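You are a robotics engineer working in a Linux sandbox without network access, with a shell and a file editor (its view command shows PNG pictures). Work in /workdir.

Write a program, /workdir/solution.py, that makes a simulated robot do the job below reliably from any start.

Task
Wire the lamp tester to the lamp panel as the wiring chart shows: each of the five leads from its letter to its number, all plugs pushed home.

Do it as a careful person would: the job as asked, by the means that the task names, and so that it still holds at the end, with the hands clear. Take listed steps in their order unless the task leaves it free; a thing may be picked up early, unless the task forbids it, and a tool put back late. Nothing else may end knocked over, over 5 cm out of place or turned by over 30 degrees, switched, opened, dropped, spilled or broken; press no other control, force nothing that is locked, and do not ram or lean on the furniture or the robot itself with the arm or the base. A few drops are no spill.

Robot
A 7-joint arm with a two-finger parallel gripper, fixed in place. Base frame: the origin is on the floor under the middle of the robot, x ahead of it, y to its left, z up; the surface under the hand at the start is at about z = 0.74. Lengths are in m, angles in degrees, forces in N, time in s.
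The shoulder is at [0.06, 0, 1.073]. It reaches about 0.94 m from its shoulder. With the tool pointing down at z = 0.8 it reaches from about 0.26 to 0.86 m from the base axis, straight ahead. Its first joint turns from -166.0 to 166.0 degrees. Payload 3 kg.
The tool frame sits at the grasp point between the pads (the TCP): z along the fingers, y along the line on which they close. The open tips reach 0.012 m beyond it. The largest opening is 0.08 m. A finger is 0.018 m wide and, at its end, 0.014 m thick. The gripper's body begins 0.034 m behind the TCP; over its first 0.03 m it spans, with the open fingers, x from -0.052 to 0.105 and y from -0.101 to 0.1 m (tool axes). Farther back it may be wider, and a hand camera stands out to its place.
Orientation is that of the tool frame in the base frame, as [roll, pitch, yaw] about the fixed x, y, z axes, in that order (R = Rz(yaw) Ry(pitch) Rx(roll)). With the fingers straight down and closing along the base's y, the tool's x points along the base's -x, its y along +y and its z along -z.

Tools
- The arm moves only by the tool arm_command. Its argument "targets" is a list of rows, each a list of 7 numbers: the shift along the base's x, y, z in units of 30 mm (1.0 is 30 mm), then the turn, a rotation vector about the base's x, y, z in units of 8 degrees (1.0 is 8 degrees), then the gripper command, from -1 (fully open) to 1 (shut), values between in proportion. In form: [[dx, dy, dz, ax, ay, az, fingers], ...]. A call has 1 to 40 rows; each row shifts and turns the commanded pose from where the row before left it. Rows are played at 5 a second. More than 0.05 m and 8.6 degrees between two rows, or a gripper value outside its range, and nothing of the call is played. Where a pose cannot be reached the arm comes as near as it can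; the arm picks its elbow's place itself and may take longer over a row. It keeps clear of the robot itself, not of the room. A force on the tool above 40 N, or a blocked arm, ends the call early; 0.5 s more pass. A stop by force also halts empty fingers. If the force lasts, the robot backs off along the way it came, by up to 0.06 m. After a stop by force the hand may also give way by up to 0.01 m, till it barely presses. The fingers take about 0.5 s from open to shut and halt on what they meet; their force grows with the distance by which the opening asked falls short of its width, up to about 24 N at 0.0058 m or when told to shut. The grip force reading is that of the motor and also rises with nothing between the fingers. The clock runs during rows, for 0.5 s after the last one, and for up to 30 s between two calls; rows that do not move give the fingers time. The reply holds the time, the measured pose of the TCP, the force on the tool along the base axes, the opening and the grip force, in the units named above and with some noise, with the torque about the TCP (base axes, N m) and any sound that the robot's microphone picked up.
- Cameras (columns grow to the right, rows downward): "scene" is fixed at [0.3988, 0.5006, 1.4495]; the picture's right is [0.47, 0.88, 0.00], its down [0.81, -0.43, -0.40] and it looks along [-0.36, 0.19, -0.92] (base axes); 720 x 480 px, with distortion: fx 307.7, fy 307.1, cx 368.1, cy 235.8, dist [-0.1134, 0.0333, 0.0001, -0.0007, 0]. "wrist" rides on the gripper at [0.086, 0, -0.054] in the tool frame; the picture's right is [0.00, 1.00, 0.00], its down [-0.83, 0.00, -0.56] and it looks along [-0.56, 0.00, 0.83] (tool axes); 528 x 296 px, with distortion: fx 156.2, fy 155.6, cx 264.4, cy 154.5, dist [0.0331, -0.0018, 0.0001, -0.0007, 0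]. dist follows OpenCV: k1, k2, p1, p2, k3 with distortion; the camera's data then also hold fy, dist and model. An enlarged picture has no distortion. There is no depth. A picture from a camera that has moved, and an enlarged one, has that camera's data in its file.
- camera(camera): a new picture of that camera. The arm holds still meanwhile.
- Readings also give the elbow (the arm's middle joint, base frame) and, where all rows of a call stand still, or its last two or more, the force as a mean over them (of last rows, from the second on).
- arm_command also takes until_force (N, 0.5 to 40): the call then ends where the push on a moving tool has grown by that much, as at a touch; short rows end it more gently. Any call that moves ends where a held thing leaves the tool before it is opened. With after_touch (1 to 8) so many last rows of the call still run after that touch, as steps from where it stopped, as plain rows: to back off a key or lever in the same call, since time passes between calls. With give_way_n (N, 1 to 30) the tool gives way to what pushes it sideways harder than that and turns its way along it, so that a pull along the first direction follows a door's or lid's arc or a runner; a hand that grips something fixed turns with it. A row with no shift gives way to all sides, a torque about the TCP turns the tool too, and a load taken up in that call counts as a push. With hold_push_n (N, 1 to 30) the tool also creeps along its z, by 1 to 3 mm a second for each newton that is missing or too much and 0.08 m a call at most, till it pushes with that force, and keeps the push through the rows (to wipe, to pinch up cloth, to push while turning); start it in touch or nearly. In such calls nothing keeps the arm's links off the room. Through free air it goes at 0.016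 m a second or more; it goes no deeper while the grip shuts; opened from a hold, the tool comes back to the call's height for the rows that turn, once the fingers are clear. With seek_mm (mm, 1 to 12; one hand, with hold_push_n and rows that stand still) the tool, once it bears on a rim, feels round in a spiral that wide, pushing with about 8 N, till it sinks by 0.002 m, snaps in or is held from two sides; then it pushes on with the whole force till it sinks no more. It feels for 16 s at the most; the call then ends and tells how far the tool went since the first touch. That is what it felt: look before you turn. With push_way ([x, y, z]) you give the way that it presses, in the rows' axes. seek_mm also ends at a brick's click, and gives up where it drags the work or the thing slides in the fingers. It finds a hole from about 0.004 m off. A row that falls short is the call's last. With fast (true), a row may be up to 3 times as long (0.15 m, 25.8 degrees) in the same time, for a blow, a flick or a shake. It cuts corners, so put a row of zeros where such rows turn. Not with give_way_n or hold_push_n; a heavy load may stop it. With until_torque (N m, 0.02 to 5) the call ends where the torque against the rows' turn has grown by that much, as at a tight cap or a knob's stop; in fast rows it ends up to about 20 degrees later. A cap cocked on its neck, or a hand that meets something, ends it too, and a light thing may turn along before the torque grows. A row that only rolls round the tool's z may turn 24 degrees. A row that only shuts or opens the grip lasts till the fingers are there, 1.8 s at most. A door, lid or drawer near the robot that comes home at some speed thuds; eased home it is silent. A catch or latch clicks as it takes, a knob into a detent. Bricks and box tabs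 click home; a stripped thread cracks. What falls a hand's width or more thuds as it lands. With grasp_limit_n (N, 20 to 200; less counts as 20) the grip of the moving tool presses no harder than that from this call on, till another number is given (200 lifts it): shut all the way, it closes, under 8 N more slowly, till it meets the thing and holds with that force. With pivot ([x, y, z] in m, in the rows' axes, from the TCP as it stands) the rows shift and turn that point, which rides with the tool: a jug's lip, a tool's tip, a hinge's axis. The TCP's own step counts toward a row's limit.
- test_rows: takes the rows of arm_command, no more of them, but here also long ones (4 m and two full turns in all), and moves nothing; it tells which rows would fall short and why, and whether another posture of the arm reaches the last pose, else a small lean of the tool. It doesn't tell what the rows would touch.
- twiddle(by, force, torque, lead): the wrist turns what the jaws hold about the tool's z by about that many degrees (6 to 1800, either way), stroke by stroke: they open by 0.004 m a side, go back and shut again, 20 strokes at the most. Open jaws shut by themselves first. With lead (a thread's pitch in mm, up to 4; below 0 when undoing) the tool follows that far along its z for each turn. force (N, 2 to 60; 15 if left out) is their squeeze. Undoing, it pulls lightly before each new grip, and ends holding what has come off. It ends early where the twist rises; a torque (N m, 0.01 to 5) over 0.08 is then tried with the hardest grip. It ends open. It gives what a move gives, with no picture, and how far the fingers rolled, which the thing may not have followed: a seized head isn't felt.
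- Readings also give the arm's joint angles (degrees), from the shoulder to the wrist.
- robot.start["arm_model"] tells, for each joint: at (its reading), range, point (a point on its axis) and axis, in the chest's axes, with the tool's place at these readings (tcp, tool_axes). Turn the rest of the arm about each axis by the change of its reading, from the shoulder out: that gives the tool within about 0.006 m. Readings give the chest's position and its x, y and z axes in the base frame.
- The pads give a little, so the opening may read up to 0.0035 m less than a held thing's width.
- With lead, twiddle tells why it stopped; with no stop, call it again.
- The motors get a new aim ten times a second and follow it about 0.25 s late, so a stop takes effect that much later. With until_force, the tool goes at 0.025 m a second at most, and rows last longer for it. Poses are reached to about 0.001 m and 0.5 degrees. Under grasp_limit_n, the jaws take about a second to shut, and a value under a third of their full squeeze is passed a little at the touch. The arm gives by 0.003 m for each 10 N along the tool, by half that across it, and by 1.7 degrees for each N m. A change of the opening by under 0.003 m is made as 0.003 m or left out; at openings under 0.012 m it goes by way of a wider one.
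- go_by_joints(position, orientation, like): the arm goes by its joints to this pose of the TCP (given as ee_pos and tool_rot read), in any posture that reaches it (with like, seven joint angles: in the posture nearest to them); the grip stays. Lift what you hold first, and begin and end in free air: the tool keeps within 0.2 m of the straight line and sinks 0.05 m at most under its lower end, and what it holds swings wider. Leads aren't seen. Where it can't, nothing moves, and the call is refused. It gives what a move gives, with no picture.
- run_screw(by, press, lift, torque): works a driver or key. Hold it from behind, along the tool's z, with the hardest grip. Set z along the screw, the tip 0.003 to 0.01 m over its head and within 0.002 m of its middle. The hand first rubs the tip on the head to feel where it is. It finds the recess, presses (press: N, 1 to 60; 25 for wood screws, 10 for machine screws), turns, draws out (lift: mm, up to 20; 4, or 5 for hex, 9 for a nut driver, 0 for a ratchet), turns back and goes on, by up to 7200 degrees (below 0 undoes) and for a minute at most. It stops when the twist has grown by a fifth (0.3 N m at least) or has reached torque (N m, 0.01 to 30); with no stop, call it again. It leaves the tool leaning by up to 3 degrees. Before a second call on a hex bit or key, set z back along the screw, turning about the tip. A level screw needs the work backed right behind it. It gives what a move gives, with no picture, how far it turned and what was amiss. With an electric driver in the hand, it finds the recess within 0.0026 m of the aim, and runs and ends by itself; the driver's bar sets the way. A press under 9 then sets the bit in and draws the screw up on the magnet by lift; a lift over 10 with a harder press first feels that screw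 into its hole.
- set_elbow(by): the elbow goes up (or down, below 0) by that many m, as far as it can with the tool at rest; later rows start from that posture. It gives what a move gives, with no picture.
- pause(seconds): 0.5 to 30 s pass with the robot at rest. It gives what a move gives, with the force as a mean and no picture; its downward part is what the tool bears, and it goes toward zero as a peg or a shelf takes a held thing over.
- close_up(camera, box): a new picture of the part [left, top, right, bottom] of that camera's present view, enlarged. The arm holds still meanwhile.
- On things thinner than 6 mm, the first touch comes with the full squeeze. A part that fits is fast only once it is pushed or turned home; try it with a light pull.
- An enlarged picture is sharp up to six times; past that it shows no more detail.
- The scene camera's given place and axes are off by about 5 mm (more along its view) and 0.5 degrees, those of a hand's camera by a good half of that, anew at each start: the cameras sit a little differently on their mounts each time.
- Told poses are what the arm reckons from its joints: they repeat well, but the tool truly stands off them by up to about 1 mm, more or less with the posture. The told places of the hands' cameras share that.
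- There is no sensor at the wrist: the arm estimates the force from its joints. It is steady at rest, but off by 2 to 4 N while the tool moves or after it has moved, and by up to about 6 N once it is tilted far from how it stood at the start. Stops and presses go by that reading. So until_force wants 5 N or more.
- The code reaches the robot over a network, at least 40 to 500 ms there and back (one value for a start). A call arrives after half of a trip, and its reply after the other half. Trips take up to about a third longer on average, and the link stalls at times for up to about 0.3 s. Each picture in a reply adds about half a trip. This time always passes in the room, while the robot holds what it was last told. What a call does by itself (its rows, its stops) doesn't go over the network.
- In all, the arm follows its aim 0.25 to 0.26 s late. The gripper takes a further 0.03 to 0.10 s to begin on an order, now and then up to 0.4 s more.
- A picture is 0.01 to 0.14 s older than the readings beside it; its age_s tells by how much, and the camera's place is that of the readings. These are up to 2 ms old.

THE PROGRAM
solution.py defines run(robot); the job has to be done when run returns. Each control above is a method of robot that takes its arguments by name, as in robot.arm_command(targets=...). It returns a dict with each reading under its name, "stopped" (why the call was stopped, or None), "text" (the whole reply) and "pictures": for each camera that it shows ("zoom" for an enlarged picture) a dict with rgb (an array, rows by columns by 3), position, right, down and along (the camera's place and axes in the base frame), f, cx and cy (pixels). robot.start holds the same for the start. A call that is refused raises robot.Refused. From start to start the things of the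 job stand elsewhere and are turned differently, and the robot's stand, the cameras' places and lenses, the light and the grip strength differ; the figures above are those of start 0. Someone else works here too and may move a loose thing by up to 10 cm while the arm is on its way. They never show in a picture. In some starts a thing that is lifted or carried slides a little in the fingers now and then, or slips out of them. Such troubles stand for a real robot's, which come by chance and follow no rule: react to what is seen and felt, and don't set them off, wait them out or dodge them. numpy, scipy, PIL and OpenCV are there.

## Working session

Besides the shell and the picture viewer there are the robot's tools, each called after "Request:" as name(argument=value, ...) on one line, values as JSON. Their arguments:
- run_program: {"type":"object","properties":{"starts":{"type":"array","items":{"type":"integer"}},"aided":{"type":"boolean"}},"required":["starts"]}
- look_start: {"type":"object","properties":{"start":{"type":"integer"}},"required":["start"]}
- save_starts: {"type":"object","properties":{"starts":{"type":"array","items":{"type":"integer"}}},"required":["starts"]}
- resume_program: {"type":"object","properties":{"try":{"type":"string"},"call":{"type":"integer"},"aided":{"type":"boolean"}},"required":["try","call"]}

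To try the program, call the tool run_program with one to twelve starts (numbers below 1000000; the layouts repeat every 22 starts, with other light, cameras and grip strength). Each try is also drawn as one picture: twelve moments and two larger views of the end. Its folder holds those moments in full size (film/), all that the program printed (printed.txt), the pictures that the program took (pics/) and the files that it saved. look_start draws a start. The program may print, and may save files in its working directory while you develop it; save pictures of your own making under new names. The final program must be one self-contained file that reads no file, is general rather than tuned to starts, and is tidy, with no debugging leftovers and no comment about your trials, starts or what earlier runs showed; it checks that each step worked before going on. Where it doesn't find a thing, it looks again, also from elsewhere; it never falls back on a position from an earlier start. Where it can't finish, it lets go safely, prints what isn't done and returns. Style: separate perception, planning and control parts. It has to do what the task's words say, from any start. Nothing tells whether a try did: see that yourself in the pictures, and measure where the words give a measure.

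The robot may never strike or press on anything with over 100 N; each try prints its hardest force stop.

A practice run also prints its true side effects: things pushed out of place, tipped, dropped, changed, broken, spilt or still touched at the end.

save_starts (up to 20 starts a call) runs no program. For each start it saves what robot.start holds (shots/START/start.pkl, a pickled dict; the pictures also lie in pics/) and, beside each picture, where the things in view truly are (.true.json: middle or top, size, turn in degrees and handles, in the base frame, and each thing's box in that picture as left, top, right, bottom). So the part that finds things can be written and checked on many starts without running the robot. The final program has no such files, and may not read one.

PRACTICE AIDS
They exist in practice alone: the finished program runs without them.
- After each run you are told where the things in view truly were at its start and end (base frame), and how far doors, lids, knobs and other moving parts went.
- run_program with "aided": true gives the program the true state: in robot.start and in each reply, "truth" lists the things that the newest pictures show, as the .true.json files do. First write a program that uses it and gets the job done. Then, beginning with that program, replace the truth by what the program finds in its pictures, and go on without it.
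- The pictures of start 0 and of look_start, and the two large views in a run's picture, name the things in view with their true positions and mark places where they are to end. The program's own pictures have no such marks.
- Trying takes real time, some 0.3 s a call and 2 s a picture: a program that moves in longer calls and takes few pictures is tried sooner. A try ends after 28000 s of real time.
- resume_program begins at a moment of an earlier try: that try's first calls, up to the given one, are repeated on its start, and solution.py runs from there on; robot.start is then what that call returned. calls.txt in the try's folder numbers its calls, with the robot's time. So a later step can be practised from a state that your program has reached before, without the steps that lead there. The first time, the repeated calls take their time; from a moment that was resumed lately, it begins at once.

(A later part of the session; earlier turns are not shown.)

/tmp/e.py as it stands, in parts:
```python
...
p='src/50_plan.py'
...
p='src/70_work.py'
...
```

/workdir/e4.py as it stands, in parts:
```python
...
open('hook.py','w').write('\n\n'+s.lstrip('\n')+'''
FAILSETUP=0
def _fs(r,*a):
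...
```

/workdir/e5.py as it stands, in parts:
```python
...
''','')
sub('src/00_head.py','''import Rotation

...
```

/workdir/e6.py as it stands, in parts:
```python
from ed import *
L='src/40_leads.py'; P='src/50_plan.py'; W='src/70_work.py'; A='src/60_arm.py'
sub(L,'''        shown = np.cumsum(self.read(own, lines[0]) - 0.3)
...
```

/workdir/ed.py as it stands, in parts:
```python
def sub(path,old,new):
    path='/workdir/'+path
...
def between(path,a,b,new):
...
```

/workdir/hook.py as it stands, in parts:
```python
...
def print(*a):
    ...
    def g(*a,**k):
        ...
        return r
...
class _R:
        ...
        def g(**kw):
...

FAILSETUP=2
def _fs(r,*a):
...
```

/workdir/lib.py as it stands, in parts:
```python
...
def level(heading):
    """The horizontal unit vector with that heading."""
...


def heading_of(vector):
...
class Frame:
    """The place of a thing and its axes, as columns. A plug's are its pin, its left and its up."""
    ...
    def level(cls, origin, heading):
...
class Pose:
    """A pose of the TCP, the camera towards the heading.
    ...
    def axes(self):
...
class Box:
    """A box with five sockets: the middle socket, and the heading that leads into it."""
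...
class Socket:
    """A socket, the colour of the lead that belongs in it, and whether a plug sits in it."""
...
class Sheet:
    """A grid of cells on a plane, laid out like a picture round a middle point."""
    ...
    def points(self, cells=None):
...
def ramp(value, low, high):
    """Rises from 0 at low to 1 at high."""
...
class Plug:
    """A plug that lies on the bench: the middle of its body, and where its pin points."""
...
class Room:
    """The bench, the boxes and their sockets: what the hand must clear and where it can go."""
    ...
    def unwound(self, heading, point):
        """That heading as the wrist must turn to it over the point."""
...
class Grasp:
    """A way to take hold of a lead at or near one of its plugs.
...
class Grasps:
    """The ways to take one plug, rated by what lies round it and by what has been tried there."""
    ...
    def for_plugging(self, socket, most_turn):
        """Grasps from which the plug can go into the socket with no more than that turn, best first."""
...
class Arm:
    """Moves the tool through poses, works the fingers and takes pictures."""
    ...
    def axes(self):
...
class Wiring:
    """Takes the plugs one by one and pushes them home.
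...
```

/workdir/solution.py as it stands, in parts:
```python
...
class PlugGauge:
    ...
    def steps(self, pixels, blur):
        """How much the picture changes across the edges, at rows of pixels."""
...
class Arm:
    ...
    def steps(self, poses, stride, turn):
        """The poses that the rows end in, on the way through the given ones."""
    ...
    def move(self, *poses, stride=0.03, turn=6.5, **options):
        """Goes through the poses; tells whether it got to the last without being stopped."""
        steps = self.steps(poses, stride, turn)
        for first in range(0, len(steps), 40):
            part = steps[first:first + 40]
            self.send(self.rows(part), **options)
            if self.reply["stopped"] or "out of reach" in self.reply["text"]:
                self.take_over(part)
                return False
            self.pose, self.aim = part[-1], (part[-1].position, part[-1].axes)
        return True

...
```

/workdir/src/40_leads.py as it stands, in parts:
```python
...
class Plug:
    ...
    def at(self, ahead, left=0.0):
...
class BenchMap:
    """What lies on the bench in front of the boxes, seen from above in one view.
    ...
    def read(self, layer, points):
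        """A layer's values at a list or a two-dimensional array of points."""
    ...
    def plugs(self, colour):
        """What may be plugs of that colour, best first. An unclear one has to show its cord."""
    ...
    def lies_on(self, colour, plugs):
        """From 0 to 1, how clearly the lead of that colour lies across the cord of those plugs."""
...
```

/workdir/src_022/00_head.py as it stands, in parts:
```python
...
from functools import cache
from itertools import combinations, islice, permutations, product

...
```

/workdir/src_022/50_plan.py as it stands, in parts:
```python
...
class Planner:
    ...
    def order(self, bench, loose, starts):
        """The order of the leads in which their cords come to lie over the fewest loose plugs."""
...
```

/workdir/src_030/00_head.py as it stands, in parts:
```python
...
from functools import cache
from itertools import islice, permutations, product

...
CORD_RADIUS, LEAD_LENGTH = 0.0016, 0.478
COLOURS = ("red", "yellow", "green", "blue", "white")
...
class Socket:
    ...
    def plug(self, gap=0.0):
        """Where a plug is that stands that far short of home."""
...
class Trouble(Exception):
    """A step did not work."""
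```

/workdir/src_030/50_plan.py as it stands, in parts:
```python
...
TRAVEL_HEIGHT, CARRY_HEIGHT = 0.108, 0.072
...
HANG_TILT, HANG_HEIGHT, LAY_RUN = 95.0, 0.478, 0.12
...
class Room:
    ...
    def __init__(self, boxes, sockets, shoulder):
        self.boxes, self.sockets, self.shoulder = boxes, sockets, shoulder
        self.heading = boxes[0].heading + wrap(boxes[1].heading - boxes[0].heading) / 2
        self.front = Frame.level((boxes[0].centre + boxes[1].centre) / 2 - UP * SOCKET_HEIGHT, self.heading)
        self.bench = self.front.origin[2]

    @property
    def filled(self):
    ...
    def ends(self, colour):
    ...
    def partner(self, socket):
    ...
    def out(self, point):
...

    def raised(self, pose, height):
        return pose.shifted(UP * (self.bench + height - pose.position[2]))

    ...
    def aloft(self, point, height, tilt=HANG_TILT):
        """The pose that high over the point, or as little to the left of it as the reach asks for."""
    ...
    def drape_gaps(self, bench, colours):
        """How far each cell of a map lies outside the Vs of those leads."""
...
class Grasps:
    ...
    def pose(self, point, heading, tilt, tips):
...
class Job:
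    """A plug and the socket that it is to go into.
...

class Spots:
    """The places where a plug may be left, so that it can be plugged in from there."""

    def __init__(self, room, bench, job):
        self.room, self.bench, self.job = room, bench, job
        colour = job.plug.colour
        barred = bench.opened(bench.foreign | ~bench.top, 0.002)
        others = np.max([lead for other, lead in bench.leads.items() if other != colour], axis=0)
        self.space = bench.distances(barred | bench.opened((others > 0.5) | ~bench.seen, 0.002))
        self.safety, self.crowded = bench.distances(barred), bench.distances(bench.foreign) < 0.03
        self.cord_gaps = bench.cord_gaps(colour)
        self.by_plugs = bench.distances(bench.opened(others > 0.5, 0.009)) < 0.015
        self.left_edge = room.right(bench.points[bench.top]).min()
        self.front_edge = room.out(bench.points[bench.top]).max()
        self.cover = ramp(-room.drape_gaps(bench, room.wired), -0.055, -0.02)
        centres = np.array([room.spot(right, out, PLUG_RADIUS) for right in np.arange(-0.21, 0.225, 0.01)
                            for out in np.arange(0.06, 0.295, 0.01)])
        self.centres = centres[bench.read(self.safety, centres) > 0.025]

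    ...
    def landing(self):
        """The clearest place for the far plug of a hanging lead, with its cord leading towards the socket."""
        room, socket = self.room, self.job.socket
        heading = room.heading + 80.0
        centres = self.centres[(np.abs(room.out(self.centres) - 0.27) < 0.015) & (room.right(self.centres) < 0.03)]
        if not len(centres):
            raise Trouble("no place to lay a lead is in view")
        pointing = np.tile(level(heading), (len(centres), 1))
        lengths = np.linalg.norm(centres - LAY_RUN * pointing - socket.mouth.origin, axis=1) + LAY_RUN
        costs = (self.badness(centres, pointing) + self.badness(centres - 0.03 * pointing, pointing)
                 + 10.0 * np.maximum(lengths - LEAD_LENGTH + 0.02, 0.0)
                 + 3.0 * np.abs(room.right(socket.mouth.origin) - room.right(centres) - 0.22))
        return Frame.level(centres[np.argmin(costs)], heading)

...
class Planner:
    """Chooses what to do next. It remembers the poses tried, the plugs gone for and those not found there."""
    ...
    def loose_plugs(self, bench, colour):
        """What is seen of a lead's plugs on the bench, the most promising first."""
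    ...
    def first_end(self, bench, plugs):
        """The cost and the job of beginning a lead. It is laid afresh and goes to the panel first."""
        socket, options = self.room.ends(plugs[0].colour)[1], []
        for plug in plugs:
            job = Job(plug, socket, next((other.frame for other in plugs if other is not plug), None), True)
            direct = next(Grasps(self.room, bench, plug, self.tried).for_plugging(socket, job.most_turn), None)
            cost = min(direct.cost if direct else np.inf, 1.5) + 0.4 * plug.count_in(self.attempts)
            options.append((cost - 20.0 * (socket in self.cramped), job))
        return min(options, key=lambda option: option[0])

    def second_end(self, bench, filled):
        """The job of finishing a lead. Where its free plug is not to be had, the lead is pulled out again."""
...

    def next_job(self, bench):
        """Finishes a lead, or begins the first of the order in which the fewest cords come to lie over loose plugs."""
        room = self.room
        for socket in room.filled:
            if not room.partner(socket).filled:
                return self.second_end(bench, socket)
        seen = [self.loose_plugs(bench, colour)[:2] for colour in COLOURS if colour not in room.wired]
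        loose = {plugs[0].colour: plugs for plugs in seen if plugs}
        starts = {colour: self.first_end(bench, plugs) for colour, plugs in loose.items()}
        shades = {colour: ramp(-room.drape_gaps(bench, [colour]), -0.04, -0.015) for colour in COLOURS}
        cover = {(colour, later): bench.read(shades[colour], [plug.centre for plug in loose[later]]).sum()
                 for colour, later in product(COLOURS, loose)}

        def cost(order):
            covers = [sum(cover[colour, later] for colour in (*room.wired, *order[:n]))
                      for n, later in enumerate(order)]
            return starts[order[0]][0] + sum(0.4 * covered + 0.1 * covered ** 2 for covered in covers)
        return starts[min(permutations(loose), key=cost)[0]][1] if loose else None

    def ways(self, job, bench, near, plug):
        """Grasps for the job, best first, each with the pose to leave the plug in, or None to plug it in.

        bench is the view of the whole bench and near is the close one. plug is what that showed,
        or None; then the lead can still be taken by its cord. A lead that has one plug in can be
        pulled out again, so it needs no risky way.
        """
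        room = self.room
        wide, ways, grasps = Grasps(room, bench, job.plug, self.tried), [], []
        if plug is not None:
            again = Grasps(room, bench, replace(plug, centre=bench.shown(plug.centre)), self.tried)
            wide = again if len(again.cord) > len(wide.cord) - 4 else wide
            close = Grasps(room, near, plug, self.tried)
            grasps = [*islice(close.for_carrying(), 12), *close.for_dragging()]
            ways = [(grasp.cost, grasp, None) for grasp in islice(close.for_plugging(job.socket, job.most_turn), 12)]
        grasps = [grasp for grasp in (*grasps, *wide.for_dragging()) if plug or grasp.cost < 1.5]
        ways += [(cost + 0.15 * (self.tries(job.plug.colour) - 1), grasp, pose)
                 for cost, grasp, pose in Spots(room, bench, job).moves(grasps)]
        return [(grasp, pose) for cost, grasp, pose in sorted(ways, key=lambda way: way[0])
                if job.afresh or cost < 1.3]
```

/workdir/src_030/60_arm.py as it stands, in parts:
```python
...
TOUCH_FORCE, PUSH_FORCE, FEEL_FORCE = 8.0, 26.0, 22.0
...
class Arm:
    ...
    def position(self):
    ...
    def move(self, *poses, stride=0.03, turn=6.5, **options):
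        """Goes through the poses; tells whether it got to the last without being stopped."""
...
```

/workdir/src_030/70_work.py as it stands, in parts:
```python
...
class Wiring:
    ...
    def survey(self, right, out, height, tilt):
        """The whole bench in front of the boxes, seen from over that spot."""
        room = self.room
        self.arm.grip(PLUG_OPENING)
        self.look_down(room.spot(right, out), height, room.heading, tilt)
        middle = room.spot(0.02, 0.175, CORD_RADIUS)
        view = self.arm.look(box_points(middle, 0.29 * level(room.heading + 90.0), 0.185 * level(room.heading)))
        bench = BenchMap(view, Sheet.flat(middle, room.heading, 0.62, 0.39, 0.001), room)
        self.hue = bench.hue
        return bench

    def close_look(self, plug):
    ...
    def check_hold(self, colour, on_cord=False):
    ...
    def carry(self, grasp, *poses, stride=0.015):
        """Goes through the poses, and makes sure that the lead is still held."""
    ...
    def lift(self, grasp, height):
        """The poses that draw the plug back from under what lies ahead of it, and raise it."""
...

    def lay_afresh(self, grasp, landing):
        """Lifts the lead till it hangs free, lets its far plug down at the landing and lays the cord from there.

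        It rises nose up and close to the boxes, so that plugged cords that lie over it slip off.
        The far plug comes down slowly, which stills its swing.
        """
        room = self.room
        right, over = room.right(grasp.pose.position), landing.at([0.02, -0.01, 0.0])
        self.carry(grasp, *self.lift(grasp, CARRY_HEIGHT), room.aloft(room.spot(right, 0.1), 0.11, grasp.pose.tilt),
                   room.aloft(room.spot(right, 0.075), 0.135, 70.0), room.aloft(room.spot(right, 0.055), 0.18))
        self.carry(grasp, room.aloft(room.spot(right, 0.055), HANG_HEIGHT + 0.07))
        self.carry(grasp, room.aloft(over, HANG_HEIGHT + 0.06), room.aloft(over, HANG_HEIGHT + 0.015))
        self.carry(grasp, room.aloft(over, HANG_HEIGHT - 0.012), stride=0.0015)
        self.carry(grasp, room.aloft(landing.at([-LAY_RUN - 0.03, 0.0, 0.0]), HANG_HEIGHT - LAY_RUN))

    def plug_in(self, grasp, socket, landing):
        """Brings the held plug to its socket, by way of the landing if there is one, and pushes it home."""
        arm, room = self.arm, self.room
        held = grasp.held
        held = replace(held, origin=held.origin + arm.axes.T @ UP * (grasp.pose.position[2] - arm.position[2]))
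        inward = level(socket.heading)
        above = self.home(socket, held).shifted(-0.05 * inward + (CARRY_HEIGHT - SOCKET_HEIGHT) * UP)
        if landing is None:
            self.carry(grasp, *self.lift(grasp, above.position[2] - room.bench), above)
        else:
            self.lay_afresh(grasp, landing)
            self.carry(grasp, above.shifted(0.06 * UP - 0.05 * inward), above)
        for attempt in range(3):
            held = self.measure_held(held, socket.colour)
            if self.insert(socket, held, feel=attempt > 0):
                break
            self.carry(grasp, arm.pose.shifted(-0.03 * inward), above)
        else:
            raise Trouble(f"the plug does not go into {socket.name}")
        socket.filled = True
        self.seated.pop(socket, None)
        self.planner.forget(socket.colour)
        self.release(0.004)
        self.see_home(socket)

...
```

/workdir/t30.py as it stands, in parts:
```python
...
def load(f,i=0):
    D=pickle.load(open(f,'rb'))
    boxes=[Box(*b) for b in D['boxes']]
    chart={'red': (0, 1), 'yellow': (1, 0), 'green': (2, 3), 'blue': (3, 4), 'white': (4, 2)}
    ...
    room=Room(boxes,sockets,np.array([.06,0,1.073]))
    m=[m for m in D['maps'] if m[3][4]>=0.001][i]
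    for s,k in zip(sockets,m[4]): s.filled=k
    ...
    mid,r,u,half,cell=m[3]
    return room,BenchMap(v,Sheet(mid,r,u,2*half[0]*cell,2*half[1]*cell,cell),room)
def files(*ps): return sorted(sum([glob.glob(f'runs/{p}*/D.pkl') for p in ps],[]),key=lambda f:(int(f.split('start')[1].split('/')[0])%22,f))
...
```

```bash
cd /workdir && cat > e7.py <<'E'
from ed import *
H='src/00_head.py'; L='src/40_leads.py'; P='src/50_plan.py'; W='src/70_work.py'; A='src/60_arm.py'
sub(H,'from itertools import islice,','from itertools import combinations, islice,')
sub(P,'''        self.bench = self.front.origin[2]
''','''        self.bench = self.front.origin[2]
        self.left_edge, self.front_edge = -np.inf, np.inf
''')
sub(P,'''    def raised(self, pose, height):
''','''    def mark_edges(self, bench):
        """Takes the bench's edges from a view of all of it."""
        top = bench.points[bench.top]
        self.left_edge, self.front_edge = self.right(top).min(), self.out(top).max()

    def exposure(self, point):
        """From 0 to 1, how easily a plug at that point would go over an edge of the bench."""
        return ramp(max(self.left_edge - self.right(point), self.out(point) - self.front_edge), -0.07, -0.04)

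    def raised(self, pose, height):
''')
sub(P,'''        self.left_edge = room.right(bench.points[bench.top]).min()
        self.front_edge = room.out(bench.points[bench.top]).max()
''','')
s=open(P).read()
i=s.index('class Spots')
s=s[:i]+s[i:].replace('self.left_edge','room.left_edge').replace('self.front_edge','room.front_edge')
open(P,'w').write(s)
sub(P,'''                 + 10.0 * np.maximum(lengths - LEAD_LENGTH + 0.02, 0.0)
''','''                 + 10.0 * np.maximum(lengths - LEAD_LENGTH + 0.02, 0.0) + 0.5 * room.exposure(centres)
''')
sub(P,'''        return ramp(max(self.left_edge - self.right(point), self.out(point) - self.front_edge), -0.07, -0.04)
''','''        return ramp(np.maximum(self.left_edge - self.right(point), self.out(point) - self.front_edge), -0.07, -0.04)
''')
sub(P,'''        """The cost and the job of beginning a lead. It is laid afresh and goes to the panel first."""
''','''        """The cost and the job of beginning a lead. It is laid afresh and goes to the panel first.

        The plug that is not taken rolls away as the lead rises, so it should not lie near an edge.
        """
''')
sub(P,'''            options.append((cost - 20.0 * (socket in self.cramped), job))
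''','''            cost += sum(self.room.exposure(other.centre) for other in plugs if other is not plug)
            options.append((cost - 20.0 * (socket in self.cramped), job))
''')
between(P,'    def next_job(self, bench):','    def ways(self, job','''    def next_job(self, bench):
        """Finishes a lead or begins one; None where no loose plug is seen."""
        room = self.room
        for socket in room.filled:
            if not room.partner(socket).filled:
                return self.second_end(bench, socket)
        seen = [self.loose_plugs(bench, colour)[:2] for colour in COLOURS if colour not in room.wired]
        return self.next_lead(bench, {plugs[0].colour: plugs for plugs in seen if plugs}) if any(seen) else None

    def next_lead(self, bench, loose):
        """The job of beginning the first lead of the best order.

        In that, few cords come to lie over loose plugs, and no lead is lifted from under one near an edge.
        """
        room = self.room
        starts = {colour: self.first_end(bench, plugs) for colour, plugs in loose.items()}
        shades = {colour: ramp(-room.drape_gaps(bench, [colour]), -0.04, -0.015) for colour in COLOURS}
        cover = {(colour, later): bench.read(shades[colour], [plug.centre for plug in loose[later]]).sum()
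                 for colour, later in product(COLOURS, loose)}
        exposure = {colour: max(room.exposure(plug.centre) for plug in plugs) for colour, plugs in loose.items()}
        upset = {(colour, later): exposure[later] and exposure[later] * bench.lies_on(later, loose[colour])
                 for colour, later in permutations(loose, 2)}

        def cost(order):
            covers = [sum(cover[colour, later] for colour in (*room.wired, *order[:n]))
                      for n, later in enumerate(order)]
            return (starts[order[0]][0] + sum(0.4 * covered + 0.1 * covered ** 2 for covered in covers)
                    + 4.0 * sum(upset[pair] for pair in combinations(order, 2)))
        return starts[min(permutations(loose), key=cost)[0]][1]

''')
sub(W,'''        self.hue = bench.hue
''','''        self.hue = bench.hue
        room.mark_edges(bench)
''')
between(W,'    def lay_afresh(self','    def plug_in(self','''    def hang_free(self, grasp):
        """Lifts the lead till it hangs free, well inside the bench's edge.

        It rises nose up and close to the boxes, so that plugged cords that lie over it slip off.
        Where it catches, it gets slack and rises again: near the edge from beyond that, and last with more pull.
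        """
        arm, room = self.arm, self.room
        right = max(room.right(grasp.pose.position), room.left_edge + 0.07)
        aside = room.left_edge - 0.04 if right < room.left_edge + 0.15 else right
        self.carry(grasp, *self.lift(grasp, CARRY_HEIGHT), room.aloft(room.spot(right, 0.1), 0.11, grasp.pose.tilt),
                   room.aloft(room.spot(right, 0.075), 0.135, 70.0), room.aloft(room.spot(right, 0.055), 0.18))
        for place, force in ((right, TOUCH_FORCE), (aside, TOUCH_FORCE), (right, 2.0 * TOUCH_FORCE)):
            spot, height = room.spot(place, 0.055), arm.pose.position[2] - room.bench
            free = arm.move(room.aloft(spot, height), room.aloft(spot, HANG_HEIGHT + 0.07),
                            stride=0.015, turn=5.0, until_force=force)
            self.check_hold(grasp.plug.colour)
            if free:
                return
            self.carry(grasp, room.raised(arm.pose, max(arm.position[2] - room.bench - 0.08, 0.16)))
        raise Trouble(f"the {grasp.plug.colour} lead is caught")

    def lay_afresh(self, grasp, landing):
        """Lets the far plug of the hanging lead down at the landing, and lays the cord from there.

        The far plug comes down slowly, which stills its swing.
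        """
        room, over = self.room, landing.at([0.02, -0.01, 0.0])
        self.carry(grasp, room.aloft(over, HANG_HEIGHT + 0.06), room.aloft(over, HANG_HEIGHT + 0.015))
        self.carry(grasp, room.aloft(over, HANG_HEIGHT - 0.012), stride=0.0015)
        self.carry(grasp, room.aloft(landing.at([-LAY_RUN - 0.03, 0.0, 0.0]), HANG_HEIGHT - LAY_RUN))

''')
sub(W,'''            self.lay_afresh(grasp, landing)
''','''            self.hang_free(grasp)
            self.lay_afresh(grasp, landing)
''')
sub('t30.py','''    return room,BenchMap(v,Sheet(mid,r,u,2*half[0]*cell,2*half[1]*cell,cell),room)''','''    b=BenchMap(v,Sheet(mid,r,u,2*half[0]*cell,2*half[1]*cell,cell),room); room.mark_edges(b)
    return room,b''')
sub('hook.py','FAILSETUP=2','FAILSETUP=0')
E
python3 e7.py && sh mk.sh && python3 lint.py && cat > t31.py <<'E'
from t30 import *
import time
for f in files(*sys.argv[1:]):
    room,b=load(f)
    t=time.time(); pl=Planner(room); j=pl.next_job(b); t=time.time()-t
    P=pl.loose_plugs(b,'green')[:2]; c,g=pl.first_end(b,P)
    rd=lambda p:f"({room.right(p)*1000+113:.0f},{room.out(p)*1000:.0f})"
    L=[rd(Spots(room,b,Job(j.plug,room.ends(k)[1],None,True)).landing().origin) for k in ('yellow','red')]
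    print(int(f.split('start')[1].split('/')[0])%22,f.split('/')[1],j.plug.colour,rd(j.plug.centre),'| green',rd(g.plug.centre),'other',rd(g.other_end.origin),'%.2f'%c,'| land',*L,'front %.0f'%(room.front_edge*1000),'%.1fs'%t)
E
python3 t31.py 029 030 025_start69 025_start72 025_start73 025_start80 025_start86
```

```text
never read: ['_', '__init__']
undefined: set()
2081 lines
0 029_start66 red (94,44) | green (-105,55) other (-61,57) 0.38 | land (33,270) (33,270) front 358 3.3s
0 030_start66 red (93,44) | green (-105,55) other (-61,57) 0.39 | land (33,260) (33,270) front 357 3.5s
1 029_start89 blue (211,145) | green (-93,63) other (-48,55) 0.05 | land (83,270) (83,270) front 358 3.7s
2 030_start68 red (119,73) | green (-93,133) other (-49,147) 0.06 | land (-47,280) (-27,280) front 358 3.4s
3 025_start69 red (64,57) | green (-46,60) other (-10,33) 0.04 | land (73,260) (73,260) front 359 3.3s
4 029_start70 red (133,71) | green (-90,45) other (-47,57) 0.24 | land (-67,270) (-67,270) front 358 3.7s
4 030_start70 red (90,57) | green (-90,45) other (-47,57) 0.25 | land (-67,270) (-67,270) front 357 3.5s
5 029_start71 red (100,93) | green (-91,137) other (-45,131) 0.10 | land (73,280) (73,270) front 360 3.0s
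5 030_start71 red (101,92) | green (-91,137) other (-45,131) 0.13 | land (73,270) (73,270) front 359 2.9s
6 025_start72 white (10,52) | green (-83,121) other (-37,126) 0.02 | land (-7,270) (-7,270) front 358 3.4s
7 025_start73 blue (197,154) | green (-102,76) other (-57,75) 0.35 | land (123,270) (123,270) front 358 3.1s
8 030_start74 white (54,118) | green (-80,115) other (-40,97) 0.00 | land (83,260) (83,260) front 359 3.6s
9 030_start53 blue (124,38) | green (-93,90) other (-48,89) 0.16 | land (-7,280) (-7,280) front 358 3.0s
10 029_start76 blue (225,84) | green (-75,67) other (-31,70) 0.03 | land (-7,280) (-7,280) front 359 2.7s
11 029_start77 red (94,79) | green (-90,109) other (-44,114) 0.13 | land (113,260) (113,260) front 358 3.1s
12 029_start78 red (118,62) | green (-89,90) other (-45,99) 0.04 | land (43,270) (43,270) front 358 3.5s
13 029_start79 red (139,132) | green (-89,110) other (-44,113) 0.02 | land (-7,260) (-7,260) front 358 3.2s
14 025_start80 white (162,37) | green (0,33) other (-43,19) 0.00 | land (-47,280) (-27,270) front 358 3.7s
15 029_start81 red (104,93) | green (-91,92) other (-46,88) 0.01 | land (-27,280) (-27,280) front 359 3.0s
16 030_start82 blue (176,142) | green (-89,106) other (-44,109) 0.10 | land (13,270) (13,280) front 358 3.3s
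17 029_start83 blue (169,53) | green (-95,54) other (-50,57) 0.25 | land (53,270) (53,270) front 358 3.3s
18 030_start84 red (103,53) | green (-93,110) other (-47,109) 0.01 | land (83,260) (83,260) front 359 3.2s
19 029_start85 blue (162,48) | green (-90,145) other (-47,134) 0.00 | land (113,270) (113,270) front 358 3.2s
20 025_start86 red (95,61) | green (-94,83) other (-51,88) 0.02 | land (113,260) (113,260) front 358 3.1s
21 029_start87 blue (101,62) | green (-85,142) other (-43,134) 0.05 | land (103,270) (103,270) front 358 3.3s
```

```bash
cd /workdir && cat > t32.py <<'E'
from t30 import *
for f in files(*sys.argv[1:]):
    out=[]
    for i in range(0,12):
        try: room,b=load(f,i)
        except IndexError: break
        if any(s.filled for s in room.ends('green')): break
        if len(room.filled)%2: continue
        pl=Planner(room)
        P=sorted(pl.loose_plugs(b,'green')[:2],key=lambda p:room.right(p.centre))
        cs=[next(Grasps(room,b,p,[]).for_plugging(room.ends('green')[1],360),None) for p in P]
        out.append(''.join(c[0] for c in room.wired)+':'+'/'.join('%.2f'%g.cost if g else '-' for g in cs))
    print(int(f.split('start')[1].split('/')[0])%22,f.split('/')[1],[f"({room.right(p.centre)*1000+113:.0f},{room.out(p.centre)*1000:.0f})" for p in P],*out)
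E
python3 t32.py 029 030_start68 030_start53 030_start84 025_start72 025_start73 025_start86
```

```text
0 029_start66 ['(-105,55)', '(-61,57)'] :0.05/0.00
1 029_start89 ['(-91,63)', '(-48,54)'] :0.05/0.00 b:0.05/0.00 bw:0.00/0.00 rbw:8.32/0.58
2 030_start68 [] :0.03/0.00 r:0.03/0.00 rb:0.05/0.00 rb:0.00/0.00 rbw:0.07/0.00 rbw: rybw: rybw:
4 029_start70 ['(-89,45)', '(-47,57)'] :0.24/0.05 r:7.12/0.73 rb:6.64/0.65 rbw:8.17/0.76
5 029_start71 ['(-91,137)', '(-47,132)'] :0.10/0.37 r:0.10/0.66 rb:0.12/0.60 rbw:0.12/0.23 rybw:0.12/4.60
6 025_start72 ['(-81,121)', '(-39,129)'] :0.02/0.00 w:0.13/0.00 rw:0.01/0.48 ryw:0.00/0.51 ryw:0.04/0.61 rybw:0.07/0.52
7 025_start73 ['(-102,77)', '(-56,76)'] :0.15/0.01 b:0.11/0.00 bw:0.10/0.00 rbw:1.19/1.26
9 030_start53 ['(-95,90)', '(-50,88)'] :0.16/0.00 b:0.11/0.00 rb:1.58/1.50 rbw:1.67/1.62 rybw:1.46/8.75
10 029_start76 ['(-76,67)', '(-31,70)'] :0.03/0.00 b:0.03/0.00 bw:0.03/0.02
11 029_start77 ['(-90,109)', '(-46,116)'] :0.13/0.00 r:0.26/1.18 ry:0.15/9.64 ryb:0.14/9.62 rybw:0.06/9.75
12 029_start78 ['(-89,90)', '(-44,100)'] :0.04/0.00 r:0.13/0.95 rb:0.07/0.81 rbw:0.02/0.87
13 029_start79 ['(-89,110)', '(-44,114)'] :0.02/0.00 r:0.07/1.03 rw:0.03/0.93 ryw:0.03/4.82 rybw:0.08/4.87
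15 029_start81 ['(-91,92)', '(-45,88)'] :0.01/0.00 r:0.70/1.22 rw:0.44/1.30 rbw:0.58/1.24
17 029_start83 ['(-93,55)', '(-50,57)'] :0.23/0.00 b:0.25/0.01 bw:0.24/0.02 rbw:5.06/1.16
18 030_start84 ['(-92,110)', '(-49,110)'] :0.01/0.00 r:0.20/1.72 ry:0.03/4.01 ryb:0.13/4.06 rybw:0.12/4.37
19 029_start85 ['(-89,146)', '(-48,134)'] :0.00/0.00 b:0.03/0.00 bw:0.00/0.00 rbw:0.00/0.00
20 025_start86 ['(-97,84)', '(-49,89)'] :0.01/0.00 r:1.20/0.58 rb:1.32/0.55 rbw:1.36/0.93
21 029_start87 ['(-85,142)', '(-45,136)'] :0.05/0.37 b:0.00/0.37 bw:0.00/0.00 rbw:0.00/0.09 rybw:0.09/0.08
```

```bash
cd /workdir && cat > t33.py <<'E'
from t30 import *
for f in files(*sys.argv[1:]):
    room,bench=load(f); pl=Planner(room)
    loose={c:pl.loose_plugs(bench,c)[:2] for c in COLOURS}
    starts = {colour: pl.first_end(bench, plugs) for colour, plugs in loose.items()}
    shades = {colour: ramp(-room.drape_gaps(bench, [colour]), -0.04, -0.015) for colour in COLOURS}
    exposure = {colour: max(room.exposure(plug.centre) for plug in plugs) for colour, plugs in loose.items()}
    upset = {(colour, later): exposure[later] and exposure[later] * bench.lies_on(later, loose[colour]) for colour, later in permutations(loose, 2)}
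    out=[]
    def covs(order,k):
        cover = {(colour, later): bench.read(shades[colour], [plug.centre for plug in loose[later]])@[1+k*room.exposure(p.centre) for p in loose[later]] for colour, later in product(COLOURS, loose)}
        return [sum(cover[colour, later] for colour in order[:n]) for n, later in enumerate(order)]
    for k in (0,1,3):
        def cost(order):
            return (starts[order[0]][0] + sum(0.4 * c + 0.1 * c ** 2 for c in covs(order,k)) + 4.0 * sum(upset[pair] for pair in combinations(order, 2)))
        o=min(permutations(loose),key=cost)
        out.append(' '.join(f"{c[0]}{v:.0f}" for c,v in zip(o,covs(o,0))))
    print(int(f.split('start')[1].split('/')[0])%22,[s.colour for s in pl.cramped],*out,sep='  |  ')
E
python3 t33.py 029 030_start68 030_start53 030_start84 030_start74 030_start82 025_start69 025_start72 025_start73 025_start80 025_start86
```

```text
0  |  []  |  r0 b1 w2 g1 y2  |  r0 b1 w2 g1 y2  |  r0 b1 w2 g1 y2
1  |  ['blue']  |  b0 w2 g0 r2 y2  |  b0 w2 g0 r2 y2  |  b0 w2 g0 r2 y2
2  |  []  |  r0 b1 w3 y1 g0  |  r0 b1 w3 y1 g0  |  r0 b1 w3 y1 g0
3  |  []  |  r0 b0 w2 g2 y0  |  r0 b0 w2 g2 y0  |  r0 b0 w2 g2 y0
4  |  []  |  r0 b1 w2 g2 y0  |  r0 b1 w2 g2 y0  |  b0 g0 r4 w4 y0
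5  |  []  |  r0 b2 w2 y2 g1  |  r0 b2 w2 y2 g1  |  b0 w0 r4 y2 g1
6  |  []  |  w0 r2 y0 b3 g1  |  w0 r2 y0 b3 g1  |  w0 r2 y0 b3 g1
7  |  []  |  b0 w0 r1 g2 y1  |  b0 w0 r1 g2 y1  |  b0 g0 w0 r3 y1
8  |  []  |  w0 y0 b1 g1 r1  |  w0 y0 b1 g1 r1  |  w0 y0 b1 g1 r1
9  |  []  |  b0 r2 w3 g2 y0  |  b0 r2 w3 g2 y0  |  b0 w1 g0 r6 y0
10  |  []  |  b0 w1 r2 g2 y0  |  b0 w1 g0 r3 y0  |  b0 w1 g0 r3 y0
11  |  []  |  r0 y1 b0 w4 g2  |  r0 y1 b0 w4 g2  |  r0 y1 b0 w4 g2
12  |  []  |  r0 b2 w2 y1 g3  |  r0 b2 w2 g2 y2  |  b0 g0 r4 w2 y2
13  |  []  |  r0 b1 w3 g1 y1  |  r0 b1 w3 g1 y1  |  r0 b1 w3 g1 y1
14  |  []  |  w0 r2 g2 y1 b2  |  w0 r2 g2 y1 b2  |  w0 r2 g2 y1 b2
15  |  []  |  r0 w2 b1 g2 y0  |  r0 w2 b1 g2 y0  |  w0 g0 r4 y0 b2
16  |  ['blue']  |  b0 r2 y3 g2 w7  |  b0 r2 y3 g2 w7  |  b0 r2 y3 g2 w7
17  |  []  |  b0 w1 r3 g2 y0  |  b0 w1 r3 g2 y0  |  b0 w1 g0 r5 y0
18  |  []  |  r0 y1 b0 w4 g2  |  r0 y1 b0 w4 g2  |  r0 y1 b0 w4 g2
19  |  []  |  b0 w1 g0 r0 y0  |  b0 w1 g0 r0 y0  |  b0 w1 g0 r0 y0
20  |  []  |  r0 b1 w2 g2 y0  |  r0 b1 w2 g2 y0  |  r0 b1 w2 g2 y0
21  |  []  |  b0 g0 w3 r0 y2  |  b0 g0 w3 r0 y2  |  b0 g0 w3 r0 y2
```

```bash
cd /workdir && cat > dev2.py <<'E'

def run(robot):
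    import pickle
    r=robot.arm_command(targets=[[0]*6+[1]])
    pic=robot.camera(camera='wrist')
    class R:
        Refused=robot.Refused
        start=dict(r,pictures=pic['pictures'],arm_model={'point':[None,[.06,0,0]]})
        def __getattr__(s,k):
            v=getattr(robot,k)
            if k!='arm_command': return v
            def g(**kw):
                a=v(**kw); c=robot.camera(camera='scene')
                print(len(kw['targets']),kw.get('until_force'),sd(a['ee_pos']),a['ft_force'],a['width'],(a['stopped'] or '')[:90],a.get('heard'),'REACH' if 'out of reach' in a['text'] else '',[sd(t['centre']) for t in c['truth'] if t['name']=='green plug'])
                return a
            return g
    boxes=[Box(np.array(c),135.0) for c in BOXES]
    chart={'red': (0, 1), 'yellow': (1, 0), 'green': (2, 3), 'blue': (3, 4), 'white': (4, 2)}
    sockets=[Socket(f"socket {index + 1} of the {name}", Frame.level(box.socket(index), box.heading), colour,colour in FILLED) for colour, indices in chart.items() for name, box, index in zip(("tester", "panel"), boxes, indices)]
    room=Room(boxes,sockets,np.array([.06,0,1.073])); room.left_edge=-.232+SHIFT; room.front_edge=.358
    sd=lambda p:(round(room.right(p)*1000+113),round(room.out(p)*1000),round(p[2]*1000-740))
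    arm=Arm(R()); arm.opening=0.0
    h=heading_of(arm.axes[:,0]); tilt=np.degrees(np.arcsin(abs(arm.axes[2,0])))
    arm.pose=Pose(arm.position,room.unwound(h,arm.position),tilt); arm.aim=(arm.position,arm.axes)
    plug=Plug('green',arm.position+.006*level(h),h,1.0)
    g=Grasp(plug,arm.pose,arm.pose,.02,plug.frame,DRAW,0.0)
    w=Wiring(arm,room)
    try: w.hang_free(g)
    except Trouble as t: print('TROUBLE',t)
E
python3 - <<'E'
import pickle
D=pickle.load(open('/workdir/runs/030_start68/D.pkl','rb'))
open('/workdir/solution.py','w').write(open('/workdir/lib.py').read()+f"\nBOXES={[b[0].tolist() for b in D['boxes']]}\nFILLED=('red','blue','white');DRAW=.036;SHIFT=0\n"+open('/workdir/dev2.py').read())
E
```

```text
(no output)
```

Request:
resume_program(try="030_start68", call=291, aided=true)

```text
start 68: the program ran to its end; ended at 571 s after 6 calls; force stops 0; side effects: wt green lead b is still touched; picture: runs/032_start68/film.png
truly, at the start (base frame, m): green lead middle [0.267, 0.261, 0.742]; green plug middle [0.193, 0.363, 0.746], turned -154.0 degrees; green plug middle [0.232, 0.383, 0.746], turned -154.0 degrees; white lead middle [0.307, 0.425, 0.743]; white plug middle [0.188, 0.469, 0.746], turned -119.0 degrees; white plug middle [0.211, 0.505, 0.746], turned -123.0 degrees; red lead middle [0.356, 0.438, 0.743]; red plug middle [0.263, 0.526, 0.746], turned -140.0 degrees; red plug middle [0.299, 0.552, 0.746], turned -144.0 degrees; blue lead middle [0.451, 0.576, 0.743]; blue plug middle [0.335, 0.626, 0.746], turned -123.0 degrees; blue plug middle [0.359, 0.663, 0.746], turned -123.0 degrees; yellow lead middle [0.515, 0.637, 0.743]; yellow plug middle [0.422, 0.7, 0.746], turned -112.0 degrees; yellow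 plug middle [0.438, 0.741, 0.746], turned -112.0 degrees; wiring chart middle [0.048, 0.792, 0.873], turned 46.0 degrees
truly, at the end (base frame, m): green lead middle [0.176, 0.443, 1.064]; green plug middle [0.172, 0.437, 0.836], turned 47.0 degrees; green plug middle [0.157, 0.456, 1.287], turned -134.0 degrees; white lead middle [0.372, 0.549, 0.759]; white plug middle [0.224, 0.565, 0.78], turned -135.0 degrees; white plug middle [0.33, 0.671, 0.78], turned -135.0 degrees; red lead middle [0.283, 0.477, 0.76]; red plug middle [0.117, 0.457, 0.78], turned -134.0 degrees; red plug middle [0.304, 0.644, 0.78], turned -135.0 degrees; blue lead middle [0.364, 0.556, 0.76]; blue plug middle [0.198, 0.538, 0.78], turned -132.0 degrees; blue plug middle [0.384, 0.723, 0.78], turned -139.0 degrees; yellow lead middle [0.515, 0.637, 0.743]; yellow plug middle [0.422, 0.7, 0.746], turned -112.0 degrees; yellow plug middle [0.438, 0.741, 0.746], turned -112.0 degrees
29 None (-49, 55, 180) [-0.8, 0.7, 0.7] 0.011  None  [(-115, 136, 6), (-49, 44, 180)]
26 8.0 (-49, 55, 547) [-1.7, 1.2, -1.2] 0.011  None  [(-51, 67, 96), (-49, 43, 547)]
```

```bash
cd /workdir && sed -i 's/;SHIFT=0$/;SHIFT=0.08/' solution.py && python3 - <<'E'
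s=open('/workdir/solution.py').read()
s=s.replace('''        for first in range(0, len(steps), 40):
            part = steps[first:first + 40]''','''        for first in range(0, len(steps), 6):
            part = steps[first:first + 6]''')
open('/workdir/solution.py','w').write(s)
E
grep -n "SHIFT=" solution.py
```

```text
2083:FILLED=('red','blue','white');DRAW=.036;SHIFT=0.08
```

Request:
resume_program(try="030_start68", call=291, aided=true)

```text
start 68: the program ran to its end; ended at 583 s after 24 calls; force stops 0; side effects: wt green lead b is still touched; picture: runs/033_start68/film.png
truly, at the start (base frame, m): green lead middle [0.267, 0.261, 0.742]; green plug middle [0.193, 0.363, 0.746], turned -154.0 degrees; green plug middle [0.232, 0.383, 0.746], turned -154.0 degrees; white lead middle [0.307, 0.425, 0.743]; white plug middle [0.188, 0.469, 0.746], turned -119.0 degrees; white plug middle [0.211, 0.505, 0.746], turned -123.0 degrees; red lead middle [0.356, 0.438, 0.743]; red plug middle [0.263, 0.526, 0.746], turned -140.0 degrees; red plug middle [0.299, 0.552, 0.746], turned -144.0 degrees; blue lead middle [0.451, 0.576, 0.743]; blue plug middle [0.335, 0.626, 0.746], turned -123.0 degrees; blue plug middle [0.359, 0.663, 0.746], turned -123.0 degrees; yellow lead middle [0.515, 0.637, 0.743]; yellow plug middle [0.422, 0.7, 0.746], turned -112.0 degrees; yellow plug middle [0.438, 0.741, 0.746], turned -112.0 degrees; wiring chart middle [0.048, 0.792, 0.873], turned 46.0 degrees
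truly, at the end (base frame, m): green lead middle [0.232, 0.5, 1.064]; green plug middle [0.228, 0.494, 0.837], turned 46.0 degrees; green plug middle [0.214, 0.512, 1.287], turned -134.0 degrees; white lead middle [0.372, 0.549, 0.759]; white plug middle [0.33, 0.671, 0.78], turned -135.0 degrees; red lead middle [0.284, 0.477, 0.76]; red plug middle [0.117, 0.457, 0.78], turned -134.0 degrees; red plug middle [0.304, 0.644, 0.78], turned -135.0 degrees; blue lead middle [0.364, 0.556, 0.76]; blue plug middle [0.198, 0.538, 0.78], turned -132.0 degrees; blue plug middle [0.384, 0.723, 0.78], turned -139.0 degrees; yellow lead middle [0.515, 0.637, 0.743]; yellow plug middle [0.422, 0.7, 0.746], turned -112.0 degrees; yellow plug middle [0.438, 0.741, 0.746], turned -112.0 degrees
6 None (-61, 188, 48) [-0.7, 0.0, 0.8] 0.011  None  [(-90, 134, 6), (-60, 183, 39)]
6 None (-20, 149, 88) [0.0, -1.3, -0.8] 0.011  None  [(-90, 134, 6), (-19, 143, 79)]
6 None (32, 96, 112) [-0.7, -1.3, -1.2] 0.011  None  [(-94, 132, 6), (32, 91, 103)]
6 None (32, 80, 129) [-0.6, 1.2, -0.8] 0.011  None  [(-96, 132, 6), (31, 70, 123)]
6 None (31, 59, 171) [-1.0, 0.3, -0.8] 0.011  None  [(-98, 132, 6), (31, 48, 171)]
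1 None (32, 55, 180) [-3.0, 0.1, 1.1] 0.011  None  [(-99, 132, 6), (31, 43, 181)]
6 8.0 (31, 55, 253) [-2.2, 0.9, -0.3] 0.011  None  [(-101, 134, 6), (31, 43, 253)]
6 8.0 (30, 55, 341) [-1.4, 1.2, -0.7] 0.011  None  [(-102, 129, 9), (30, 43, 342)]
6 8.0 (31, 55, 429) [-1.9, 0.5, 0.0] 0.011  None  [(-113, 128, 19), (31, 44, 430)]
6 8.0 (31, 55, 517) [-1.5, 1.6, 0.0] 0.011  None  [(27, 60, 68), (31, 44, 518)]
2 8.0 (31, 55, 546) [-2.9, 1.9, -0.9] 0.011  None  [(29, 67, 97), (31, 44, 547)]
```

```bash
cd /workdir && python3 - <<'E'
from ed import *
import pickle
sub('src/70_work.py','''        right = max(room.right(grasp.pose.position), room.left_edge + 0.07)
        aside = room.left_edge - 0.04 if right < room.left_edge + 0.15 else right
''','''        taken = room.right(grasp.pose.position)
        right = max(taken, room.left_edge + 0.14)
        aside = room.left_edge - 0.04 if taken < right else right
''')
import os; os.system('sh mk.sh')
D=pickle.load(open('/workdir/runs/030_start68/D.pkl','rb'))
s=open('/workdir/lib.py').read()+f"\nBOXES={[b[0].tolist() for b in D['boxes']]}\nFILLED=('red','blue','white');DRAW=.036;SHIFT=0\n"+open('/workdir/dev2.py').read()
i=s.index("        self.carry(grasp, *self.lift(grasp, CARRY_HEIGHT), room.aloft"); j=s.index("        for place, force in")
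s=s[:i]+"        right=taken; self.carry(grasp, room.aloft(room.spot(right,0.055),0.30))\n"+s[j:]
s=s.replace("tilt=np.degrees(np.arcsin(abs(arm.axes[2,0])))","tilt=95.0; h=135.0")
open('/workdir/solution.py','w').write(s)
E
```

```text
(no output)
```

Request:
resume_program(try="030_start68", call=292, aided=true)

```text
start 68: the program ran to its end; ended at 569 s after 6 calls; force stops 0; side effects: wt green lead b is still touched; picture: runs/034_start68/film.png
truly, at the start (base frame, m): green lead middle [0.267, 0.261, 0.742]; green plug middle [0.193, 0.363, 0.746], turned -154.0 degrees; green plug middle [0.232, 0.383, 0.746], turned -154.0 degrees; white lead middle [0.307, 0.425, 0.743]; white plug middle [0.188, 0.469, 0.746], turned -119.0 degrees; white plug middle [0.211, 0.505, 0.746], turned -123.0 degrees; red lead middle [0.356, 0.438, 0.743]; red plug middle [0.263, 0.526, 0.746], turned -140.0 degrees; red plug middle [0.299, 0.552, 0.746], turned -144.0 degrees; blue lead middle [0.451, 0.576, 0.743]; blue plug middle [0.335, 0.626, 0.746], turned -123.0 degrees; blue plug middle [0.359, 0.663, 0.746], turned -123.0 degrees; yellow lead middle [0.515, 0.637, 0.743]; yellow plug middle [0.422, 0.7, 0.746], turned -112.0 degrees; yellow plug middle [0.438, 0.741, 0.746], turned -112.0 degrees; wiring chart middle [0.048, 0.792, 0.873], turned 46.0 degrees
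truly, at the end (base frame, m): green lead middle [0.177, 0.444, 1.064]; green plug middle [0.173, 0.437, 0.837], turned 46.0 degrees; green plug middle [0.158, 0.456, 1.288], turned -134.0 degrees; white lead middle [0.372, 0.549, 0.759]; white plug middle [0.224, 0.565, 0.78], turned -135.0 degrees; white plug middle [0.33, 0.671, 0.78], turned -135.0 degrees; red lead middle [0.283, 0.477, 0.76]; red plug middle [0.117, 0.457, 0.78], turned -134.0 degrees; red plug middle [0.304, 0.644, 0.78], turned -135.0 degrees; blue lead middle [0.364, 0.556, 0.76]; blue plug middle [0.198, 0.538, 0.78], turned -132.0 degrees; blue plug middle [0.384, 0.723, 0.78], turned -139.0 degrees; yellow lead middle [0.515, 0.637, 0.743]; yellow plug middle [0.422, 0.7, 0.746], turned -112.0 degrees; yellow plug middle [0.438, 0.741, 0.746], turned -112.0 degrees
9 None (-49, 54, 300) [-0.9, 1.9, 0.0] 0.011  None  [(-117, 96, -135), (-49, 43, 300)]
18 8.0 (-48, 55, 547) [-0.8, -1.6, -0.5] 0.011  None  [(-51, 67, 97), (-49, 44, 548)]
```

```bash
cd /workdir && python3 - <<'E'
s=open('/workdir/solution.py').read()
s=s.replace("right=taken; self.carry(grasp, room.aloft(room.spot(right,0.055),0.30))","right=taken\n        for h in (0.30,0.36,0.405): self.carry(grasp, room.aloft(room.spot(right,0.055),h),stride=0.0151)")
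s=s.replace("    except Trouble as t: print('TROUBLE',t)","""    except Trouble as t: print('TROUBLE',t)
    print('dry run of the way beyond the edge')
    for r,h in ((room.left_edge+.14,.35),(room.left_edge-.04,.35),(room.left_edge-.04,.548),(room.left_edge+.14,.548),(room.left_edge+.14,.16),(room.left_edge-.04,.16),(room.left_edge-.04,.548)):
        print(arm.move(room.aloft(room.spot(r,.055),h),stride=0.015,turn=5.0,until_force=8.0),arm.pose.lean,arm.pose.heading)""")
open('/workdir/solution.py','w').write(s)
E
```

```text
(no output)
```

Request:
resume_program(try="030_start68", call=292, aided=true)

```text
start 68: the program ran to its end; ended at 646 s after 24 calls; force stops 0; side effects: wt green lead b is still touched; picture: runs/035_start68/film.png
truly, at the start (base frame, m): green lead middle [0.267, 0.261, 0.742]; green plug middle [0.193, 0.363, 0.746], turned -154.0 degrees; green plug middle [0.232, 0.383, 0.746], turned -154.0 degrees; white lead middle [0.307, 0.425, 0.743]; white plug middle [0.188, 0.469, 0.746], turned -119.0 degrees; white plug middle [0.211, 0.505, 0.746], turned -123.0 degrees; red lead middle [0.356, 0.438, 0.743]; red plug middle [0.263, 0.526, 0.746], turned -140.0 degrees; red plug middle [0.299, 0.552, 0.746], turned -144.0 degrees; blue lead middle [0.451, 0.576, 0.743]; blue plug middle [0.335, 0.626, 0.746], turned -123.0 degrees; blue plug middle [0.359, 0.663, 0.746], turned -123.0 degrees; yellow lead middle [0.515, 0.637, 0.743]; yellow plug middle [0.422, 0.7, 0.746], turned -112.0 degrees; yellow plug middle [0.438, 0.741, 0.746], turned -112.0 degrees; wiring chart middle [0.048, 0.792, 0.873], turned 46.0 degrees
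truly, at the end (base frame, m): green lead middle [0.111, 0.384, 1.065]; green plug middle [0.128, 0.403, 0.838], turned 44.0 degrees; green plug middle [0.08, 0.378, 1.288], turned -135.0 degrees; white lead middle [0.371, 0.548, 0.759]; white plug middle [0.224, 0.565, 0.78], turned -135.0 degrees; white plug middle [0.33, 0.671, 0.78], turned -135.0 degrees; red lead middle [0.281, 0.475, 0.761]; red plug middle [0.117, 0.457, 0.78], turned -136.0 degrees; red plug middle [0.304, 0.644, 0.78], turned -135.0 degrees; blue lead middle [0.36, 0.554, 0.761]; blue plug middle [0.197, 0.537, 0.781], turned -137.0 degrees; blue plug middle [0.384, 0.724, 0.78], turned -138.0 degrees; yellow lead middle [0.515, 0.637, 0.743]; yellow plug middle [0.422, 0.7, 0.746], turned -112.0 degrees; yellow plug middle [0.438, 0.741, 0.746], turned -112.0 degrees
8 None (-49, 54, 299) [-1.0, 1.0, -0.1] 0.011  None  [(-126, 101, -134), (-49, 43, 301)]
4 None (-49, 54, 360) [-1.0, -0.3, 0.5] 0.011  None  [(-126, 89, -81), (-49, 43, 360)]
3 None (-49, 55, 405) [-1.6, 1.5, -1.5] 0.011  None  [(-131, 83, -37), (-49, 44, 406)]
11 8.0 (-48, 55, 548) [-1.5, -1.1, -0.5] 0.011  None  [(-52, 66, 97), (-49, 44, 549)]
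dry run of the way beyond the edge
14 8.0 (21, 55, 350) [-2.1, 1.0, 0.8] 0.011  None  [(0, 72, 9), (21, 44, 351)]
True 0.0 135.0
12 8.0 (-159, 55, 350) [-0.9, 0.7, -2.0] 0.011  None  [(-22, 82, 10), (-159, 44, 351)]
True 0.0 135.0
14 8.0 (-159, 55, 548) [-2.9, 1.9, -2.1] 0.011  None  [(-198, 66, 98), (-160, 43, 548)]
True 0.0 135.0
12 8.0 (21, 54, 548) [-2.8, 0.6, -1.0] 0.011  None  [(7, 66, 96), (21, 43, 548)]
True 0.0 135.0
26 8.0 (21, 54, 160) [-3.7, 1.2, -2.3] 0.011  None  [(20, 43, 161)]
True 0.0 135.0
12 8.0 (-159, 54, 160) [-1.7, 0.9, 0.5] 0.011  None  [(-159, 44, 161)]
True 0.0 135.0
26 8.0 (-159, 55, 548) [-2.4, 0.9, -1.9] 0.011  None  [(-193, 66, 97), (-159, 44, 548)]
True 0.0 135.0
```

```bash
cd /workdir && python3 - <<'E'
s=open('/workdir/solution.py').read()
s=s.replace("((right, TOUCH_FORCE), (aside, TOUCH_FORCE),","((right, 1.0), (aside, 8.0),")
i=s.index("    print('dry run")
s=s[:i]+"    w.lay_afresh(g,Frame.level(room.spot(-0.07,0.27,0.006),215.0))\n"
open('/workdir/solution.py','w').write(s)
E
```

```text
(no output)
```

Request:
resume_program(try="030_start68", call=292, aided=true)

```text
start 68: the program ran to its end; ended at 595 s after 20 calls; force stops 0; side effects: wt green lead b is still touched; picture: runs/036_start68/film.png
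truly, at the start (base frame, m): green lead middle [0.267, 0.261, 0.742]; green plug middle [0.193, 0.363, 0.746], turned -154.0 degrees; green plug middle [0.232, 0.383, 0.746], turned -154.0 degrees; white lead middle [0.307, 0.425, 0.743]; white plug middle [0.188, 0.469, 0.746], turned -119.0 degrees; white plug middle [0.211, 0.505, 0.746], turned -123.0 degrees; red lead middle [0.356, 0.438, 0.743]; red plug middle [0.263, 0.526, 0.746], turned -140.0 degrees; red plug middle [0.299, 0.552, 0.746], turned -144.0 degrees; blue lead middle [0.451, 0.576, 0.743]; blue plug middle [0.335, 0.626, 0.746], turned -123.0 degrees; blue plug middle [0.359, 0.663, 0.746], turned -123.0 degrees; yellow lead middle [0.515, 0.637, 0.743]; yellow plug middle [0.422, 0.7, 0.746], turned -112.0 degrees; yellow plug middle [0.438, 0.741, 0.746], turned -112.0 degrees; wiring chart middle [0.048, 0.792, 0.873], turned 46.0 degrees
truly, at the end (base frame, m): green lead middle [0.478, 0.406, 0.912]; green plug middle [0.369, 0.348, 0.763], turned 43.0 degrees; green plug middle [0.499, 0.454, 1.1], turned -134.0 degrees; white lead middle [0.372, 0.549, 0.759]; white plug middle [0.224, 0.565, 0.78], turned -135.0 degrees; white plug middle [0.33, 0.671, 0.78], turned -135.0 degrees; red lead middle [0.283, 0.477, 0.76]; red plug middle [0.117, 0.457, 0.78], turned -134.0 degrees; red plug middle [0.304, 0.644, 0.78], turned -135.0 degrees; blue lead middle [0.364, 0.556, 0.76]; blue plug middle [0.198, 0.538, 0.78], turned -132.0 degrees; blue plug middle [0.384, 0.723, 0.78], turned -139.0 degrees; yellow lead middle [0.515, 0.637, 0.743]; yellow plug middle [0.422, 0.7, 0.746], turned -112.0 degrees; yellow plug middle [0.438, 0.741, 0.746], turned -112.0 degrees; guard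 film roll middle [0.654, 0.64, 0.755], turned 45.0 degrees
8 None (-49, 55, 300) [-1.2, 1.0, 0.6] 0.011  None  [(-118, 98, -134), (-49, 43, 301)]
4 None (-49, 55, 360) [-1.3, -0.3, 0.3] 0.011  None  [(-138, 96, -78), (-49, 44, 360)]
3 None (-49, 55, 405) [-2.1, 1.5, -2.7] 0.011  None  [(-128, 84, -43), (-49, 43, 405)]
11 1.0 (-49, 55, 406) [-3.1, -0.8, -2.2] 0.011 stopped in row 2: the force on the tool changed by as much as was asked; the commanded pos None  [(-130, 84, -43), (-49, 44, 407)]
6 None (-48, 55, 326) [-1.9, 1.5, -0.4] 0.011  None  [(-130, 77, -114), (-49, 44, 327)]
23 8.0 (-159, 55, 548) [-1.2, 0.2, 0.3] 0.011  None  [(-162, 68, 96), (-159, 44, 549)]
23 None (25, 258, 494) [-1.1, 2.4, 0.9] 0.011  None  [(12, 254, 43), (26, 247, 495)]
18 None (25, 258, 467) [-0.7, 2.4, -0.1] 0.011  None  [(24, 270, 23), (25, 248, 468)]
14 None (191, 297, 359) [-1.8, 0.5, 0.2] 0.011  None  [(24, 270, 23), (191, 287, 360)]
```

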